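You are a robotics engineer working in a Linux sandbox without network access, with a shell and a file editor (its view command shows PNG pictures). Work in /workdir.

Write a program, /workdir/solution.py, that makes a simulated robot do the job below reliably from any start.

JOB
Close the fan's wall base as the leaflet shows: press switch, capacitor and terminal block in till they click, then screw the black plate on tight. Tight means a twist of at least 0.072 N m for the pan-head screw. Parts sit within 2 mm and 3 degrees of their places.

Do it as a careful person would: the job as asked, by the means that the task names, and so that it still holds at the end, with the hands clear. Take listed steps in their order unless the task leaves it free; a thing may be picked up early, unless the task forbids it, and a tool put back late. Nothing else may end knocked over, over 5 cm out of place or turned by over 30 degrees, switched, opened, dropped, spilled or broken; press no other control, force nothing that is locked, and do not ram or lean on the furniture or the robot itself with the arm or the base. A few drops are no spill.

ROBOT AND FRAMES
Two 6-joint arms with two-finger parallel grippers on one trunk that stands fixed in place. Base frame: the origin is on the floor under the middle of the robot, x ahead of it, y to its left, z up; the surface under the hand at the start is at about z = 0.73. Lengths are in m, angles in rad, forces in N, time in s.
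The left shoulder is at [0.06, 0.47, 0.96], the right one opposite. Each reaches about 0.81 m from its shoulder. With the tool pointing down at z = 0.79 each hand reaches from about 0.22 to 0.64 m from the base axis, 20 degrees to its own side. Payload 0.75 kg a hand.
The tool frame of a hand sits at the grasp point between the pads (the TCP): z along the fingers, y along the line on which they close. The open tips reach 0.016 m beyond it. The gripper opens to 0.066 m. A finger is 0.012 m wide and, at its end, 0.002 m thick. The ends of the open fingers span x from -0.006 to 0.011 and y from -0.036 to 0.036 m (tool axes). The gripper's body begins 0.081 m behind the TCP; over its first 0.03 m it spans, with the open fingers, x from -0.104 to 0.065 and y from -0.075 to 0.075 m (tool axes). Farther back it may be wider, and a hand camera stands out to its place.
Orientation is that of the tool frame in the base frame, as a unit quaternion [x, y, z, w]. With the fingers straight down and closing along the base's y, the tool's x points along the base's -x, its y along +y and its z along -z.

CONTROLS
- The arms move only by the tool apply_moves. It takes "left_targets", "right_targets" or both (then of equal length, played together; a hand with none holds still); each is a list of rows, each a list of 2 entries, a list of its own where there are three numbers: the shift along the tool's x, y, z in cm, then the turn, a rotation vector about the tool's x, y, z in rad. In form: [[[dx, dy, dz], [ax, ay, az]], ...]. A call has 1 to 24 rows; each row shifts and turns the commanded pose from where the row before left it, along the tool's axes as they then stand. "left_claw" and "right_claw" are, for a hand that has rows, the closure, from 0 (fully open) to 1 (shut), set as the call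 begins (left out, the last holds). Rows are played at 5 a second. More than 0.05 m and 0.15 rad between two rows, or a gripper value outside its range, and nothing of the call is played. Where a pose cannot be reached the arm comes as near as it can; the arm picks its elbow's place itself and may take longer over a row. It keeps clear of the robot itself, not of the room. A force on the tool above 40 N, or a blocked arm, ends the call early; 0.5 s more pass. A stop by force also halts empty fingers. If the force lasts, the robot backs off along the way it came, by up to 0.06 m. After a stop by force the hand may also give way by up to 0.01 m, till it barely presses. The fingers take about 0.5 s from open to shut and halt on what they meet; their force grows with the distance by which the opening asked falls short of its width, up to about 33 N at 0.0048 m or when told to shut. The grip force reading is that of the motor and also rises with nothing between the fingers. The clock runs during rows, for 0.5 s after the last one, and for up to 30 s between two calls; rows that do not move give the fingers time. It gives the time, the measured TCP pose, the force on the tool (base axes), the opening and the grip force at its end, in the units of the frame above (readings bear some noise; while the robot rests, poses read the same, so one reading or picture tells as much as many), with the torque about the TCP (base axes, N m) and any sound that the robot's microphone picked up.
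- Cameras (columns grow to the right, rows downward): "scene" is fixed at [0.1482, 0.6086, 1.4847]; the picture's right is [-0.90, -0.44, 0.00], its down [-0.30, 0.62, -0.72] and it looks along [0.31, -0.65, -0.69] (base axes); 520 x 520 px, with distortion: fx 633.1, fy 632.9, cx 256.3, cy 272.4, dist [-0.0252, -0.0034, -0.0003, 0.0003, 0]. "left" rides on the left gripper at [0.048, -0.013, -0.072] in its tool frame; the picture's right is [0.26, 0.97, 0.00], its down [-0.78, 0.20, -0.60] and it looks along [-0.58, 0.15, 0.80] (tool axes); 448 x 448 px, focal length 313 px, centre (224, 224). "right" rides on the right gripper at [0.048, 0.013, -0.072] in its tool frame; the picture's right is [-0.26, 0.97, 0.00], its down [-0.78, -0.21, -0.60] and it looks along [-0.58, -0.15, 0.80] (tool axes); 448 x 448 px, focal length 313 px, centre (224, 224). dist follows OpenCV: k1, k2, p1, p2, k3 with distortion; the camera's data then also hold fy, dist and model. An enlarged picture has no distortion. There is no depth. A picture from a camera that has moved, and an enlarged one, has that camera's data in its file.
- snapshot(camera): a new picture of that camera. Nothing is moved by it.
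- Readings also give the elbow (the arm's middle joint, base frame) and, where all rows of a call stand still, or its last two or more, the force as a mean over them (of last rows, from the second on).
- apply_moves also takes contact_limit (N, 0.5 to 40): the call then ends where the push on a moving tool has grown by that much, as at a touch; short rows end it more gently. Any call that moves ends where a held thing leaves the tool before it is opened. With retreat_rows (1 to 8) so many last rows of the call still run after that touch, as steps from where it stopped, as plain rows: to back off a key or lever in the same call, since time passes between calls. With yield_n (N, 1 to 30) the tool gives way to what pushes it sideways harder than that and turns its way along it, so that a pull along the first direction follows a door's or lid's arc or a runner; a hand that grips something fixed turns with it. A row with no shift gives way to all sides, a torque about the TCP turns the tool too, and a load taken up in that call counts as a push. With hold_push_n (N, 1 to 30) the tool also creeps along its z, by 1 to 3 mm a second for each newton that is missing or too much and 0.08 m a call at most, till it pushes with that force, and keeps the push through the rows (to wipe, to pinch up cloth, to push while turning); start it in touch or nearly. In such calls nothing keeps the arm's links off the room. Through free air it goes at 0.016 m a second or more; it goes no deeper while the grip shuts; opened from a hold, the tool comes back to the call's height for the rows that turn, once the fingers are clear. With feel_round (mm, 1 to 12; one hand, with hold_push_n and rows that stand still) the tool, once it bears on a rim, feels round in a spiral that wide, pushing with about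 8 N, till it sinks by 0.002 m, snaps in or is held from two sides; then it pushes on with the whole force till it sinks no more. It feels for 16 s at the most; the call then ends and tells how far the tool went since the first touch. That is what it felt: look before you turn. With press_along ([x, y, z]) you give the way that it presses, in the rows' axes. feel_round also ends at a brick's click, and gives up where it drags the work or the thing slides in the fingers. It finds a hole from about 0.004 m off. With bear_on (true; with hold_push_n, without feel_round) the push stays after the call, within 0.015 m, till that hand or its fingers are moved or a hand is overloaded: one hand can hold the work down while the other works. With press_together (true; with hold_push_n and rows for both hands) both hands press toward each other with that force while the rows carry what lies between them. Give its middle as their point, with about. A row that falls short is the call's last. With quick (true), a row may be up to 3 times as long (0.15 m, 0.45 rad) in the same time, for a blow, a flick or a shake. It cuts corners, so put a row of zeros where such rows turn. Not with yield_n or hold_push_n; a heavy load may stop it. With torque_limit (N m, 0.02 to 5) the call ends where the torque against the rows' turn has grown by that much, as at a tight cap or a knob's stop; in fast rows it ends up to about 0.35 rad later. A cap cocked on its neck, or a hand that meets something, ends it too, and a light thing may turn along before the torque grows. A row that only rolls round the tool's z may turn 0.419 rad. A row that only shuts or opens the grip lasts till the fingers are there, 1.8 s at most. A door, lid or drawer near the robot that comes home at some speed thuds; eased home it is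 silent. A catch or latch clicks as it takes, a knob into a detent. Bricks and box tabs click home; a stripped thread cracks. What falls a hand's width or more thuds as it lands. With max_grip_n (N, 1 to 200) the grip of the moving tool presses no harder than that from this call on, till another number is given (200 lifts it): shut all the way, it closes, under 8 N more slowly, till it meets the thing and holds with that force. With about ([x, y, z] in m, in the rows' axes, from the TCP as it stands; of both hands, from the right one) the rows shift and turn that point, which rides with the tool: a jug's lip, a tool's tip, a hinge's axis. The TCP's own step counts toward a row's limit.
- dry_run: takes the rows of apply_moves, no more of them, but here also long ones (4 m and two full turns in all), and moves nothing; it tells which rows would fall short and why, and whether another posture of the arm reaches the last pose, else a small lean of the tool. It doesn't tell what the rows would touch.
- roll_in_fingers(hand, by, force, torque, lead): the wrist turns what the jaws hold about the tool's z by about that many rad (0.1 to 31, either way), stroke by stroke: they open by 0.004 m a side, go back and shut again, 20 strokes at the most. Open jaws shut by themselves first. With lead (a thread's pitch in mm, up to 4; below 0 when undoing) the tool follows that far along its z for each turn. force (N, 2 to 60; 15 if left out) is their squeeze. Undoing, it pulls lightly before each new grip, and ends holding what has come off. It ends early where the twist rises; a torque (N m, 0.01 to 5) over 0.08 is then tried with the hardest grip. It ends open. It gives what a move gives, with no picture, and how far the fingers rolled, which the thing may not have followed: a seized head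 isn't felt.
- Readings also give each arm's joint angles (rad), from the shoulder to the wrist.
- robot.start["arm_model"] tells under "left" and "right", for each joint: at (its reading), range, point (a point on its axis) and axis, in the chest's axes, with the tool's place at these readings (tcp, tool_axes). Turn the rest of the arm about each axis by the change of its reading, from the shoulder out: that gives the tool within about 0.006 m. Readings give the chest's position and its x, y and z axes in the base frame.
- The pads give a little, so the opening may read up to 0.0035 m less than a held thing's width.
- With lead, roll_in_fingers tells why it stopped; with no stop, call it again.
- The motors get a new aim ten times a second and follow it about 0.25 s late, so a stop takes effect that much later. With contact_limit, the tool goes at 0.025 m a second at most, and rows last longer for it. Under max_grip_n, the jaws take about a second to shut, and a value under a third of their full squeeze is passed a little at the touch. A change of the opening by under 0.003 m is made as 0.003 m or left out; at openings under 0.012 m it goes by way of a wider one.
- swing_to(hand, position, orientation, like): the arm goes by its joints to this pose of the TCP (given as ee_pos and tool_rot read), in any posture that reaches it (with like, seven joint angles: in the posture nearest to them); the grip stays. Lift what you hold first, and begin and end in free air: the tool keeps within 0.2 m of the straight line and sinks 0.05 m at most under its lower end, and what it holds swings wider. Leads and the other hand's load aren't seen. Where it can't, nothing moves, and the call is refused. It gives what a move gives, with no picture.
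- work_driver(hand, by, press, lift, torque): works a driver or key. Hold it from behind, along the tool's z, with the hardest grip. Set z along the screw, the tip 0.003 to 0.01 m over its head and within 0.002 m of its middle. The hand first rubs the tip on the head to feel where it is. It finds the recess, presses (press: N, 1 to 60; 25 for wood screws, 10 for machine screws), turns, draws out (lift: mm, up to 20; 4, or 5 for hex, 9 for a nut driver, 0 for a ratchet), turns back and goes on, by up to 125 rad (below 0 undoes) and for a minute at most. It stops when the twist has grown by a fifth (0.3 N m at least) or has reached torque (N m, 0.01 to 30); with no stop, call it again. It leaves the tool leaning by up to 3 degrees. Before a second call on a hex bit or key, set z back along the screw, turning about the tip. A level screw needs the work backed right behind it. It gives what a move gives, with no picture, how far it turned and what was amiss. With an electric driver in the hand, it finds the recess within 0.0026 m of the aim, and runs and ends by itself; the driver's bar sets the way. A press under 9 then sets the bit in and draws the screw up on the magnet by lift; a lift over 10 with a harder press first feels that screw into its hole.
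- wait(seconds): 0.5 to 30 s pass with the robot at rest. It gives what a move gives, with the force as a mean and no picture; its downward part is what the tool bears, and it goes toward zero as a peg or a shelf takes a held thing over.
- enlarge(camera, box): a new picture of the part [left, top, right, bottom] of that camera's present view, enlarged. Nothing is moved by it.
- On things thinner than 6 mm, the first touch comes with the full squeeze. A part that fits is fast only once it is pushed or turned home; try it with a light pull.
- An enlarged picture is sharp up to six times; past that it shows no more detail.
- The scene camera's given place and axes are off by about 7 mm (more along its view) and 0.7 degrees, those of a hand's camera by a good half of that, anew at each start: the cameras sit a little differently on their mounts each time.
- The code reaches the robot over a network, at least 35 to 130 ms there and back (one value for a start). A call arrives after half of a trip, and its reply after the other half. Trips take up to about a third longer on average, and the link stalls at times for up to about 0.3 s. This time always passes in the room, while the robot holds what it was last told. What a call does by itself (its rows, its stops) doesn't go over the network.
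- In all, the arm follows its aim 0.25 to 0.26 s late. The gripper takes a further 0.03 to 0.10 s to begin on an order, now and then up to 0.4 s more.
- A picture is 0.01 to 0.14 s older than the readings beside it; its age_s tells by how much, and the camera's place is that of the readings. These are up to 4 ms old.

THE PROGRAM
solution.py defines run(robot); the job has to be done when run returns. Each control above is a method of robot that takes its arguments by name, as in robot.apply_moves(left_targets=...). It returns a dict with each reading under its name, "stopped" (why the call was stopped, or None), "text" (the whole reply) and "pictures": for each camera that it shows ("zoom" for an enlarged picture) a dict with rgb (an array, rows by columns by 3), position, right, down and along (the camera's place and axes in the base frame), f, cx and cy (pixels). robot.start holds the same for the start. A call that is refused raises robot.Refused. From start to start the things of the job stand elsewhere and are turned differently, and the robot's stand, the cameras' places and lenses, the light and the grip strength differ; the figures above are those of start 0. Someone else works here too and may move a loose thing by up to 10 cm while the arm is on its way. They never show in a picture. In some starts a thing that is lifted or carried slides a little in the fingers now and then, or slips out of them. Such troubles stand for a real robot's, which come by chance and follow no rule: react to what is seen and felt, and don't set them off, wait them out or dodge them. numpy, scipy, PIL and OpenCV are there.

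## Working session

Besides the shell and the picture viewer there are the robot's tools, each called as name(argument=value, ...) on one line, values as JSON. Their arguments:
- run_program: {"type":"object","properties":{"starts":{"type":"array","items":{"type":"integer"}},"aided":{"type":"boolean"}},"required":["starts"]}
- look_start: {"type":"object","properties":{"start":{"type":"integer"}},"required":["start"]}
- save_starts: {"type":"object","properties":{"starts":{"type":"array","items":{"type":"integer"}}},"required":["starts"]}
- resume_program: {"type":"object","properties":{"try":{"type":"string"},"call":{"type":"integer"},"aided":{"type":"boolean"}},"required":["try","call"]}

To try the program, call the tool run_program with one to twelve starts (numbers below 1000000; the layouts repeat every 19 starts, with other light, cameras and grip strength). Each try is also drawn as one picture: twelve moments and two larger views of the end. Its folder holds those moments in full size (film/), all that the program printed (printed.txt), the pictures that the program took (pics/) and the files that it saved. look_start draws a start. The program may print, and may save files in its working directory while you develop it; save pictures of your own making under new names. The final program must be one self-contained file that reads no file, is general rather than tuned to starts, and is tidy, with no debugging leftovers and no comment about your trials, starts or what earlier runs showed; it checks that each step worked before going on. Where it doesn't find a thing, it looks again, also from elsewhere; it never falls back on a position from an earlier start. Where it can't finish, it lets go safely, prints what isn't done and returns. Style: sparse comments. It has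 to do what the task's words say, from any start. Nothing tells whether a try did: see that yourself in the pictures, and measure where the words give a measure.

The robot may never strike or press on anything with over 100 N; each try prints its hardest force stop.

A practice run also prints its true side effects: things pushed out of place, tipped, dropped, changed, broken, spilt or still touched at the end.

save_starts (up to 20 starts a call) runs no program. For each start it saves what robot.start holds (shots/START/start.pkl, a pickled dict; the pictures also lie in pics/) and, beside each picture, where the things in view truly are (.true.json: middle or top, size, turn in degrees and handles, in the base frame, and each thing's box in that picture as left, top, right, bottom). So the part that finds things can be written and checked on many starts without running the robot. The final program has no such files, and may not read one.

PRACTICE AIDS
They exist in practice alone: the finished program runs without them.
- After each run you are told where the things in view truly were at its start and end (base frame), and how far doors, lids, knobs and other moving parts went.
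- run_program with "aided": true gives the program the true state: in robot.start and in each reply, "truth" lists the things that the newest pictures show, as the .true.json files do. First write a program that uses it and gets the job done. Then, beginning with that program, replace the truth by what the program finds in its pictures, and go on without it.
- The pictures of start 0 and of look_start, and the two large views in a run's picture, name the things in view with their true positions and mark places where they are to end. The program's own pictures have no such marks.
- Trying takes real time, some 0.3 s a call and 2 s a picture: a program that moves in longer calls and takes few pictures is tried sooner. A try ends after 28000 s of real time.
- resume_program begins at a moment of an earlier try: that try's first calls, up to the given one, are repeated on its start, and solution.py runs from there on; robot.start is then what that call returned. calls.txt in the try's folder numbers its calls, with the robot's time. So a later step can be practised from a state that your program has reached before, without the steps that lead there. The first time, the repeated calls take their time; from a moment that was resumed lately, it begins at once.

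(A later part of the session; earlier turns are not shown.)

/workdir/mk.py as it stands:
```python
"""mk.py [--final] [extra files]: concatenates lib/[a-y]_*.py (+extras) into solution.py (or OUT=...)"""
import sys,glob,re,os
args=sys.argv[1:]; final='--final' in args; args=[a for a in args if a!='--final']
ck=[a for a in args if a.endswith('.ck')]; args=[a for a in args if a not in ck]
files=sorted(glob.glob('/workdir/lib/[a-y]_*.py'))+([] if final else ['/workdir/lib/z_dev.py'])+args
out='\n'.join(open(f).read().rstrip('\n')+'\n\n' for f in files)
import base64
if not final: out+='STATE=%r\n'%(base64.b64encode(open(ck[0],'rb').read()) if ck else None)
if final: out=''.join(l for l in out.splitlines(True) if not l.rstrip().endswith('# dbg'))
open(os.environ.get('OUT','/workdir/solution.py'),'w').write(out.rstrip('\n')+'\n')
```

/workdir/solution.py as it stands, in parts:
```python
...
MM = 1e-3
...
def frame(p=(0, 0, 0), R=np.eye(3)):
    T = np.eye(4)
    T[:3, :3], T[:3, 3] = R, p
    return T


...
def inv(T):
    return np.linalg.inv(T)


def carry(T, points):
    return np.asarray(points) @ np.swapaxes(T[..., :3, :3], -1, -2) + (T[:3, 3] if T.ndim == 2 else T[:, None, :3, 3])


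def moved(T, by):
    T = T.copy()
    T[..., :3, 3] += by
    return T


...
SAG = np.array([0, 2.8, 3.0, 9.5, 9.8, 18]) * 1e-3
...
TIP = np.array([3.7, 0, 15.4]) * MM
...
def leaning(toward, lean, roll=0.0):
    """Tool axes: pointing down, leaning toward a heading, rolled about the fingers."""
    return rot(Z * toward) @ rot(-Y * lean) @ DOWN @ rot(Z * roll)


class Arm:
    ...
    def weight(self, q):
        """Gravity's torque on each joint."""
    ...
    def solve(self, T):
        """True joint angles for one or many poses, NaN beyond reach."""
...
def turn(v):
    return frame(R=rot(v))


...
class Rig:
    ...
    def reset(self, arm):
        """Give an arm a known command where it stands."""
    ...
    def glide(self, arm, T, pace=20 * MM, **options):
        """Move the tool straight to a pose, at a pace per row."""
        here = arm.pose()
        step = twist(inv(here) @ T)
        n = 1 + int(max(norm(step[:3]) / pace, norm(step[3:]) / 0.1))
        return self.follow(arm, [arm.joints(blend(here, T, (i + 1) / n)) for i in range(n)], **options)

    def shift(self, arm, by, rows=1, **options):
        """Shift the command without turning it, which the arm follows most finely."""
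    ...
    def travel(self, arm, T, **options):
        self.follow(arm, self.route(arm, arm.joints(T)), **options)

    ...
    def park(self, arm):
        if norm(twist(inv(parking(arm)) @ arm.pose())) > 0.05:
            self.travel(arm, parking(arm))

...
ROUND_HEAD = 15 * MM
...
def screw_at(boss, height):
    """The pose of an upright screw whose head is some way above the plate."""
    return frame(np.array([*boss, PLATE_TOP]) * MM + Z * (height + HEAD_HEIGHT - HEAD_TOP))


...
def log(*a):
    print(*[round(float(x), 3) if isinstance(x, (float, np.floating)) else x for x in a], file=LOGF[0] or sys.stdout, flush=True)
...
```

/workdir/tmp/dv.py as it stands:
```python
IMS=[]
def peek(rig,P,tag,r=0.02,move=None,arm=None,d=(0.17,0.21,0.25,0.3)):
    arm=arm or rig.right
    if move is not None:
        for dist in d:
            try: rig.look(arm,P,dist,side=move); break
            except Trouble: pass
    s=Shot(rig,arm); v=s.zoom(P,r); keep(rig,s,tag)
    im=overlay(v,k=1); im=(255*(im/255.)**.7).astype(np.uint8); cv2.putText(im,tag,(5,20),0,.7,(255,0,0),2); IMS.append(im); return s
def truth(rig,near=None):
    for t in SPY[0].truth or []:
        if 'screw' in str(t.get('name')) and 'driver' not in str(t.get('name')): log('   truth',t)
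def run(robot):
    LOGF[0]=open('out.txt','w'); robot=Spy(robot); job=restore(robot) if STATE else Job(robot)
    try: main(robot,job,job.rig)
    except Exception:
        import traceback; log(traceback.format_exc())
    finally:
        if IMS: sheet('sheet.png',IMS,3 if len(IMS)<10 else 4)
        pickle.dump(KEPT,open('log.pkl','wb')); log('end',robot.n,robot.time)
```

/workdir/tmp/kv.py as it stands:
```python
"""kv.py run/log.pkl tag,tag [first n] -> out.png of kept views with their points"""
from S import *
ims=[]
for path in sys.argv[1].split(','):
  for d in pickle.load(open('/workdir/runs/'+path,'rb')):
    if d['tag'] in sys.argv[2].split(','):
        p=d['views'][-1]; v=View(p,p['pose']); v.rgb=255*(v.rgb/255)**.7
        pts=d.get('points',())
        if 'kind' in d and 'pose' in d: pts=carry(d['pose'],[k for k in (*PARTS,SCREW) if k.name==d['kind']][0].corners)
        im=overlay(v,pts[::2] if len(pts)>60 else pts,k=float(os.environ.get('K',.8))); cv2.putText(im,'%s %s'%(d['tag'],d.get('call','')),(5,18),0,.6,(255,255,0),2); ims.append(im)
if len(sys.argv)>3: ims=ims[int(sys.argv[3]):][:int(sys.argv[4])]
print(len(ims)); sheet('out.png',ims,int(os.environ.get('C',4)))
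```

View /workdir/tmp/out.png

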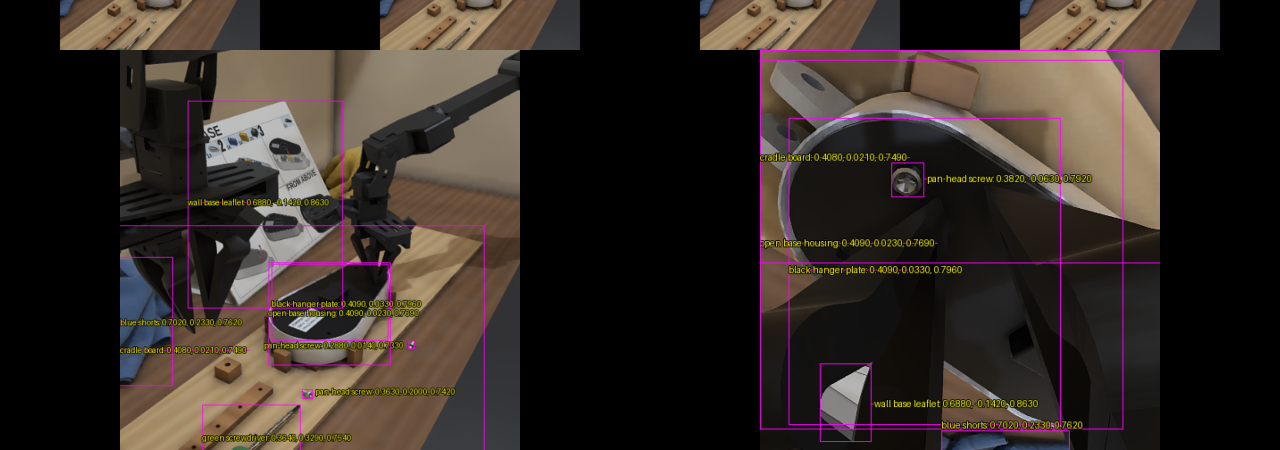

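```bash
cd /workdir && cat > tmp/x51.py <<'EOF'
def main(robot, job, rig):
    S = job.screws; arm = rig.right; boss = (-22, -98)
    def lag(): return (arm.command - arm.q + SAG * arm.weight(arm.q)) * 1000
    def tip(): return np.round((carry(inv(rig.housing), carry(arm.pose(), Z * TIP[2]))) * 1000, 1)
    def note(tag): log(tag.ljust(10), tip(), 'lag', np.round(lag()), 'F', robot.last['right_contact_force'], 'gap %.1f' % (arm.gap / MM), 'q', arm.q)
    pose = rig.housing @ screw_at(boss, 0)
    tool = frame(carry(pose, (-.003, 0.022, 0.002)), leaning(1.5, 0))
    tool = tool @ turn(Z * (0 - arm.solve(tool)[5]))
    hover = moved(tool, Z * (TIP[2] + 0.025))
    rig.park(rig.left)
    rig.travel(arm, moved(tool, Z * 0.065), gap=ROUND_HEAD); note('travel')
    rig.glide(arm, hover, pace=8 * MM, rest=1); note('glide')
    for k in range(3):
        rig.reset(arm); note('reset')
        for by in ((.007, .007, .012), (-.007, -.007, -.012)):
            rig.shift(arm, np.array(by), 3, rest=1); note('  shift')
    for k in range(5):
        rig.shift(arm, np.array((0, 0, -.004)), 2, rest=1); note('  down')
EOF
python mk.py tmp/dv.py tmp/x51.py runs/036_start4/s09.ck && python chk.py solution.py | tail -3; echo built
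```

```text
built
```

resume_program(try="036_start4", call=751, aided=true)

```text
start 4: the program ran to its end; ended at 1416 s after 18 calls; force stops 0; side effects: none; picture: runs/051_start4/film.png
truly, at the start (base frame, m): black hanger plate middle [0.453, -0.48, 0.748], turned -105.0 degrees; rotary switch block middle [0.535, 0.052, 0.761], turned -117.0 degrees; plug-in capacitor middle [0.549, 0.179, 0.746], turned -123.0 degrees; terminal block middle [0.469, 0.218, 0.747], turned -166.0 degrees; pan-head screw middle [0.407, 0.019, 0.742], turned -69.0 degrees; pan-head screw middle [0.356, -0.01, 0.733], turned -27.0 degrees; pan-head screw middle [0.552, 0.24, 0.742], turned 70.0 degrees; pan-head screw middle [0.521, 0.244, 0.742], turned -113.0 degrees; green screwdriver middle [0.401, 0.147, 0.754], turned -90.0 degrees; open base housing middle [0.463, -0.154, 0.769], turned -90.0 degrees; cradle board middle [0.463, -0.158, 0.749], turned -90.0 degrees; wall base leaflet middle [0.688, -0.142, 0.863], turned -87.0 degrees
truly, at the end (base frame, m): black hanger plate middle [0.409, 0.033, 0.796], turned -93.0 degrees; pan-head screw middle [0.363, 0.2, 0.742], turned -72.0 degrees; pan-head screw middle [0.288, 0.014, 0.733], turned -168.0 degrees; pan-head screw middle [0.382, -0.063, 0.792], turned 30.0 degrees; open base housing middle [0.409, 0.023, 0.769], turned -93.0 degrees; cradle board middle [0.408, 0.021, 0.749], turned -93.0 degrees; green screwdriver middle [0.364, 0.329, 0.754], turned -93.0 degrees; wall base leaflet middle [0.688, -0.142, 0.863], turned -87.0 degrees; blue shorts middle [0.702, 0.233, 0.762], its own corners (two of the hem, then the upper outer ends) [[0.754, 0.224, 0.731], [0.749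, 0.341, 0.731], [0.641, 0.356, 0.733], [0.614, 0.206, 0.733]], the middle of its top edge [0.685, 0.311, 0.731], 18% lying open
```

```bash
cd /workdir; grep -v "^register\|^blobs\|^head\|^settle" runs/051_start4/out.txt | cut -c1-200 | head -70
```

```text
travel     [-26.  -73.8 107.1] lag [ 3.  7.  3. -2. -9.  4.] F [-8.5, -12.2, -0.2] gap 14.6 q [ 0.95  0.77  1.08 -0.03  1.29 -0.02]
glide      [-23.6 -76.8  84.4] lag [ -4.  10.  20.  -5. -10.   4.] F [0.6, 1.5, 2.5] gap 14.6 q [ 0.95  0.79  1.12 -0.04  1.22 -0.02]
reset      [-23.5 -77.1  84.1] lag [ 0. -1.  1.  1. -1. -0.] F [1.7, 1.6, -1.1] gap 14.6 q [ 0.95  0.79  1.12 -0.04  1.22 -0.02]
  shift    [-18.2 -69.3 100.4] lag [ -2.  16. -15.   1.   7.  -3.] F [-9.1, -11.7, 0.2] gap 14.6 q [ 0.95  0.8   1.05 -0.04  1.28 -0.02]
  shift    [-22.2 -75.5  82.7] lag [  1. -10.  13.   1.  -3.   1.] F [6.8, 10.9, -1.1] gap 14.6 q [ 0.95  0.8   1.11 -0.04  1.23 -0.02]
reset      [-22.2 -75.6  82.7] lag [ 0.  0. -0. -0. -0.  2.] F [-0.7, 0.1, -2.0] gap 14.6 q [ 0.95  0.8   1.11 -0.04  1.23 -0.02]
  shift    [-16.5 -66.6  99.2] lag [-3. 13. -6.  1.  3. -4.] F [-9.6, -12.5, -0.4] gap 14.6 q [ 0.95  0.81  1.02 -0.04  1.29 -0.02]
  shift    [-22.  -75.2  77.9] lag [  0. -13.   9.  -1.  -2.   2.] F [8.6, 12.8, -2.6] gap 14.6 q [ 0.95  0.81  1.1  -0.04  1.23 -0.02]
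reset      [-21.1 -74.5  78. ] lag [ 0.  1. -0.  0.  5.  0.] F [2.1, 3.1, -0.8] gap 14.6 q [ 0.94  0.81  1.1  -0.04  1.22 -0.02]
  shift    [-16.1 -66.7  94.1] lag [-3. 13. -8.  2.  4. -5.] F [-9.4, -12.3, -0.9] gap 14.6 q [ 0.94  0.83  1.02 -0.04  1.29 -0.02]
  shift    [-21.6 -75.5  72.4] lag [  0. -12.   3.   2.   4.  -0.] F [9.9, 13.0, -3.8] gap 14.6 q [ 0.94  0.82  1.1  -0.04  1.22 -0.02]
  down     [-21.5 -75.5  71.4] lag [ 0. -6.  2.  1.  1.  0.] F [4.4, 6.3, -1.1] gap 14.6 q [ 0.94  0.82  1.1  -0.04  1.22 -0.02]
  down     [-21.  -74.7  70.5] lag [ 0. -0.  3.  1.  1.  1.] F [6.0, 6.9, -0.8] gap 14.6 q [ 0.94  0.82  1.11 -0.04  1.21 -0.02]
  down     [-20.4 -73.6  69.8] lag [0. 5. 4. 1. 2. 1.] F [4.8, 6.4, 0.7] gap 14.6 q [ 0.94  0.82  1.11 -0.04  1.2  -0.02]
  down     [-20.1 -73.2  68.8] lag [ 0. 11.  3.  1.  2.  1.] F [2.7, 4.0, 2.5] gap 14.6 q [ 0.94  0.82  1.11 -0.04  1.19 -0.02]
  down     [-19.7 -72.1  67.6] lag [-0. 15.  5.  1.  1.  2.] F [2.1, 1.8, 3.9] gap 14.6 q [ 0.95  0.82  1.12 -0.04  1.18 -0.02]
end 18 1416.2
```

```bash
cd /workdir
for s in 0 4 11 12; do echo == $s; awk '/=== STEP 3/,/=== STEP 6/' runs/036_start$s/out.txt | grep -a "^lean\|^press\|snap\|^=== STEP\|TROUBLE\|^down\|^grip" | grep -av "stops so far: [0-9]*, the hardest at [0-9]* N$" | awk '{ if ($1=="press") {p=$0; next} if (p!="") {print p; p=""} if ($1=="down") {d=$0; next} if (d!="") {printf "%s ", d; d=""} print }' | sed 's/  */ /g' | cut -c1-110 | tr '\n' '|' | cut -c1-2300; echo; done
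```

```text
== 0
=== STEP 3 pressing in the switch call 112 time 196.4|grip 32.8 of 33.6 [ 3.06 -2.03 3.67]|grip 32.8 of 33.6 [-2.61 0.79 -1.97]|down [ 0.11 60.2 40.45] lean [-0.81 60.82 35.75]|lean [-0.64 60.64 35.32]|lean [-0.59 60.45 35.24]|down [ 1.41 58.81 41.34] lean [-0.4 60.66 33.24]|press 16 [-0.77 0.32 1.07] [-3.5, 3.8, 14.9]| [226 apply_moves t=397] heard: snap|press 20 [-0.5 0.19 0.07] [3.5, -3.5, 16.4]|=== STEP 4 pressing in the capacitor call 228 time 399.8|grip 35.6 of 35.8 [0.02 1.1 0.62]|down [ 0.34 6.12 35.59] lean [ 0.45 5.96 33.8 ]|press 20 [0.03 2.22 1.23] [-3.0, 5.2, 16.8]| [276 apply_moves t=492] heard: snap|press 24 [-0.11 1.18 0.15] [-1.6, 2.1, 18.4]|=== STEP 5 pressing in the terminal block call 278 time 495.1|grip 39.2 of 40.0 [-1.45 -0.96 0.49]|grip 15.1 of 16.0 [ 0.89 -0.66 0.3 ]|down [ 0.06 -48.07 37.78] lean [ -1.46 -46.98 30.45]|press 12 [-0.34 0.54 1.14] [-6.5, 9.2, 12.9]| [358 apply_moves t=631] heard: snap|press 16 [-0.59 0.68 0.24] [-5.5, 7.2, 14.9]|=== STEP 6 laying the plate on call 360 time 634.1|

== 4
=== STEP 3 pressing in the switch call 185 time 314.2|TROUBLE pressing in the switch : the switch is nowhere to be seen call 251|grip 32.8 of 33.6 [ 0.29 0.27 -0.88]|grip 32.8 of 33.6 [0.05 0.23 0.3 ]|down [-0.68 61.81 39.04] lean [-0.65 62.17 35.41]|lean [-0.32 62.01 35.01]|lean [-0.26 61.69 34.62]|down [ 1.1 60.16 40.04] lean [-0.52 61.67 34.42]|lean [-0.52 61.19 32.97]|press 16 [ 0.78 -0.26 1.45] [-4.4, 4.8, 15.0]| [400 apply_moves t=702] heard: snap|press 20 [0.57 0.06 0.65] [-1.6, 3.4, 16.7]|=== STEP 4 pressing in the capacitor call 402 time 705.1|grip 34.8 of 35.8 [ 2.42 -1.32 -0.14]|down [-0.34 6.13 37.06] lean [-1.61 6.55 33.58]|press 12 [ 1.86 -0.21 3.58] [2.8, -3.3, 13.7]| [452 apply_moves t=800] heard: snap|press 16 [1.82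 0.1 0.1 ] [-0.8, 0.9, 14.4]|=== STEP 5 pressing in the terminal block call 454 time 803.4|TROUBLE pressing in the terminal block : the terminal block is nowhere to be seen call 512|grip 20.9 of 22.0 [-0.89 -1.75 1.07]|grip 15.2 of 16.0 [0.64 1.03 0.67]|down [ 0.86 -47.47 36.94] lean [ -0.65 -48.96 34.81]|lean [ -0.93 -49.53 32. ]|press 20 [1.14 1.45 1.1 ] [-4.8, 6.7, 18.7]| [602 apply_moves t=1098] heard: snap|press 24 [0.78 1.13 0.6 ] [-5.5, 7.8, 20.8]|=== STEP 6 laying the plate on call 604 time 1100.8|

== 11
=== STEP 3 pressing in the switch call 100 time 183.1|grip 32.8 of 33.6 [ 0.78 -0.24 0.35]|down [ 0.13 61.08 41.53] lean [-0.92 61.77 37.5 ]|lean [-1.19 61.91 35.6 ]|lean [-1.46 62.06 34.77]|down [-0.28 60.42 39.63] lean [-0.86 60.78 34.13]|lean [-0.51 60.3 33.51]|press 20 [-0.3 -0.3 1.63] [-1.5, 1.5, 18.9]| [180 apply_moves t=312] heard: snap|press 24 [-0.7 0.12 0.46] [-0.9, 0.0, 21.2]|=== STEP 4 pressing in the capacitor call 182 time 314.6|grip 22.9 of 23.8 [ 0.24 0.06 -0.64]|grip 12.8 of 13.8 [ 0.54 -0.07 -0.22]|down [-0.59 5.13 38.77] lean [ 0.26 6.63 31.13]|press 44 [ 0.52 0.73 -0.11] [8.2, -10.5, 36.5]|TROUBLE pressing in the capacitor : a move was stopped: stopped in row 3 (left hand): the force on the tool pa|grip 12.8 of 13.8 [0.01 0.91 0.76]|grip 12.8 of 13.8 [ 0.01 -0.5 0.1 ]|down [ 0.2 6.24 37.52] lean [-1.26 6.86 33.27]|press 20 [ 0.27 -0.35 0.22] [0.1, -0.4, 17.1]|=== STEP 5 pressing in the terminal block call 367 time 646.2|grip 39.3 of 40.0 [-1.55 -0.28 0.94]|grip 15.1 of 16.0 [0.13 0.16 1.3 ]|down [ -0.51 -47.81 37.06] lean [ -0.3 -47.5 30.65]|press 20 [0.26 1.32 0.78] [-3.0, 4.9, 18.7]|=== STEP 6 laying the plate on call 454 time 797.3|

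== 12
=== STEP 3 pressing in the switch call 102 time 184.8|TROUBLE pressing in the switch : the switch is nowhere to be seen call 160|TROUBLE pressing in the switch : the switch is nowhere to be seen call 238|grip 32.9 of 33.6 [-0.36 0.03 -0.41]|down [-0.08 60.62 39.59] lean [-1.51 60.56 36.12]|lean [-1.19 60.16 35.62]|lean [-0.96 60.05 35.14]|down [-0.21 60.18 40.89] lean [-1.54 60.97 37.01]|lean [-1.18 60.66 36.51]|lean [-1.31 60.77 36.52]|down [-0.34 60.43 39.07] lean [-0.82 60.18 35.43]|lean [-0.72 60.13 33.2 ]|press 20 [-1.17 0.37 1.57] [2.8, -3.0, 20.0]| [408 apply_moves t=742] heard: snap|press 24 [-1.41 0.8 0.45] [1.1, 0.4, 22.3]|=== STEP 4 pressing in the capacitor call 410 time 744.9|grip 22.9 of 23.8 [-0.8 0.37 -0.44]|grip 12.9 of 13.8 [0.08 0.49 1.44]|down [ 0.48 6.06 36.94] lean [-0.64 7.92 34.66]|lean [-0.38 7.83 34.54]|lean [-0.46 7.77 34.58]|down [-0.49 4.88 37.45] lean [-1.4 4.48 33.09]|press 8 [2.22 1.08 4.35] [-4.5, 6.2, 10.1]| [505 apply_moves t=920] heard: snap|press 12 [2.43 1.2 1.58] [0.1, 0.6, 10.9]|=== STEP 5 pressing in the terminal block call 507 time 923.6|grip 20.7 of 22.0 [-0.87 -0.67 0.23]|grip 15.2 of 16.0 [0.72 0.99 0.26]|down [ -0.43 -48.25 37. ] lean [ -1.15 -47.4 31.24]|press 16 [-2.54 0.88 1.64] [-2.2, 1.6, 16.0]| [583 apply_moves t=1066] heard: snap|press 20 [-1.8 0.35 1.25] [-4.2, 4.5, 18.0]|=== STEP 6 laying the plate on call 585 time 1068.8|
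```

```bash
cd /workdir && for s in 0 4 11 12; do echo == $s; awk '/=== STEP 6/,/=== (DONE|FAILED) 6/' runs/036_start$s/out.txt | grep -a "^plate" | grep -av "^plate spot" | sed 's/  */ /g' | cut -c1-120 | head -14; done; awk '/=== STEP 6/,/=== (DONE|FAILED) 6/' runs/036_start0/out.txt | grep -a "^register" | head -8
```

```text
== 0
plate [ 365.48 -230.69 682.62 -0.02 10.31 -1712.3 ] share 0.72
plate pregrasp [-0.41 -0.85 -0.22 5.93 -0.34 2.19] 0.829
plate hold [ 1.12 -1.32 0.96 -1.78 -5.84 0.38] share 1.00 gap 27.2
plate hold [ 0.05 -2.64 -2.01 -14.44 0.02 0.23] share 1.00 gap 27.2
plate hover [-0.35 0.94 13.01 1.67 3.17 -0.83]
plate low [ 0.16 2.45 6.51 18.36 1.57 6.4 ]
plate lean [ 0.32 1.59 6.64 6.4 -2.72 4.73]
plate wiggle [ 0.23 1.51 6.61 3.3 -0.29 5.38]
plate wiggle [ 0.18 3.51 6.27 15.34 -4.28 1.07]
plate seat [-1.91 1.52 4.07 32.08 28.23 -5.05] share 0.50 heights -0.4 8.7 [{'name': 'black hanger plate', 'centre': [0.
== 4
plate [ 379.59 -302.5 683.17 -4.27 -4.22 -324.84] share 0.86
plate pregrasp [ 0.82 -0.98 0.5 1.94 1.18 0.74] 1.0
plate hold [-0.85 -0.17 0.01 2. -0.13 1.65] share 1.00 gap 27.4
plate hold [-0.09 0.02 -0.04 0.18 -0.37 -1.46] share 1.00 gap 27.4
plate hover [ 1.92 -1. 13.34 -0.28 0.18 2.36]
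plate low [ 0.28 -0.33 5.48 -10.4 5.87 2.84]
plate lean [ 0.56 0.06 2.75 -1.4 -0.15 3.11]
plate wiggle [ 0.23 -0.96 1.1 -3.17 1.05 3.72]
plate seat [-0.19 -0.33 0.74 -1.32 -0.52 2.69] share 0.84 heights 0.6 0.9 [{'name': 'black hanger plate', 'centre': [0.4
== 11
plate [ 391.22 -280.69 683.11 -2. -3.16 -80.14] share 0.97
plate pregrasp [-0.39 -0.51 0.22 3.16 3.8 0.91] 0.962
plate hold [ 0.06 -0.23 0.1 -3.17 -0.17 1.4 ] share 1.00 gap 27.3
plate hold [-0.01 0.01 -0.04 0.28 -0.4 -0.12] share 0.98 gap 27.3
plate hover [-2.14 -1.75 7.6 -5.32 6.27 -7.98]
plate hover [-0.41 -1.17 13.62 1.11 3.96 2.46]
plate low [ 0.68 1.58 5.25 12.69 -2.04 -1.35]
plate lean [ 0.65 -0.1 0.89 1.42 0.43 0.13]
plate seat [ 0.41 0.34 0.84 -1.83 0.93 0. ] share 0.86 heights 0.6 1.1 [{'name': 'black hanger plate', 'centre': [0.412,
== 12
plate [ 396.86 -285.01 682.02 3.07 -2.64 -61.44] share 0.81
plate pregrasp [-1.07 -0.22 0.47 1.78 8.02 3.56] 1.0
plate hold [-1.01 -0.39 0.24 -0.46 2.28 3.06] share 1.00 gap 27.4
plate hold [-0.05 -0.24 0.16 -0.44 -1.61 -1.66] share 1.00 gap 27.4
plate hover [ 1.06 0.02 10.37 -1.65 -5.17 -2.08]
plate low [ 0.37 -0.68 5.76 -9.42 3.7 -3.89]
plate lean [-0.13 -0.63 1.25 -0.36 0.57 -5.53]
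plate seat [ 0.03 -0.32 0.73 -0.31 3.31 -3.85] share 0.86 heights 0.5 0.9 [{'name': 'black hanger plate', 'centre': [0.4
register right 0 unsure 5.0 share 0.94 odd 1.5
register right 0 unsure 3.7 share 0.76 odd 2.7
register right 0 unsure 1.4 share 0.52 odd 1.1
register right 0 unsure 1.1 share 0.58 odd 2.1
register right 0 unsure 4.9 share 0.49 odd 2.3
register right 0 unsure 18.4 share 0.48 odd 2.0
register right 0 unsure 39.9 share 0.47 odd 2.6
register right 0 unsure 66.4 share 0.51 odd 2.7
```

```bash
cd /workdir && OUT=tmp/S.py python mk.py && cd tmp && K=.48 C=6 python kv.py 036_start11/log07.pkl,036_start11/log08.pkl,036_start11/log.pkl,036_start12/log07.pkl hole 0 24
```

```text
24
```

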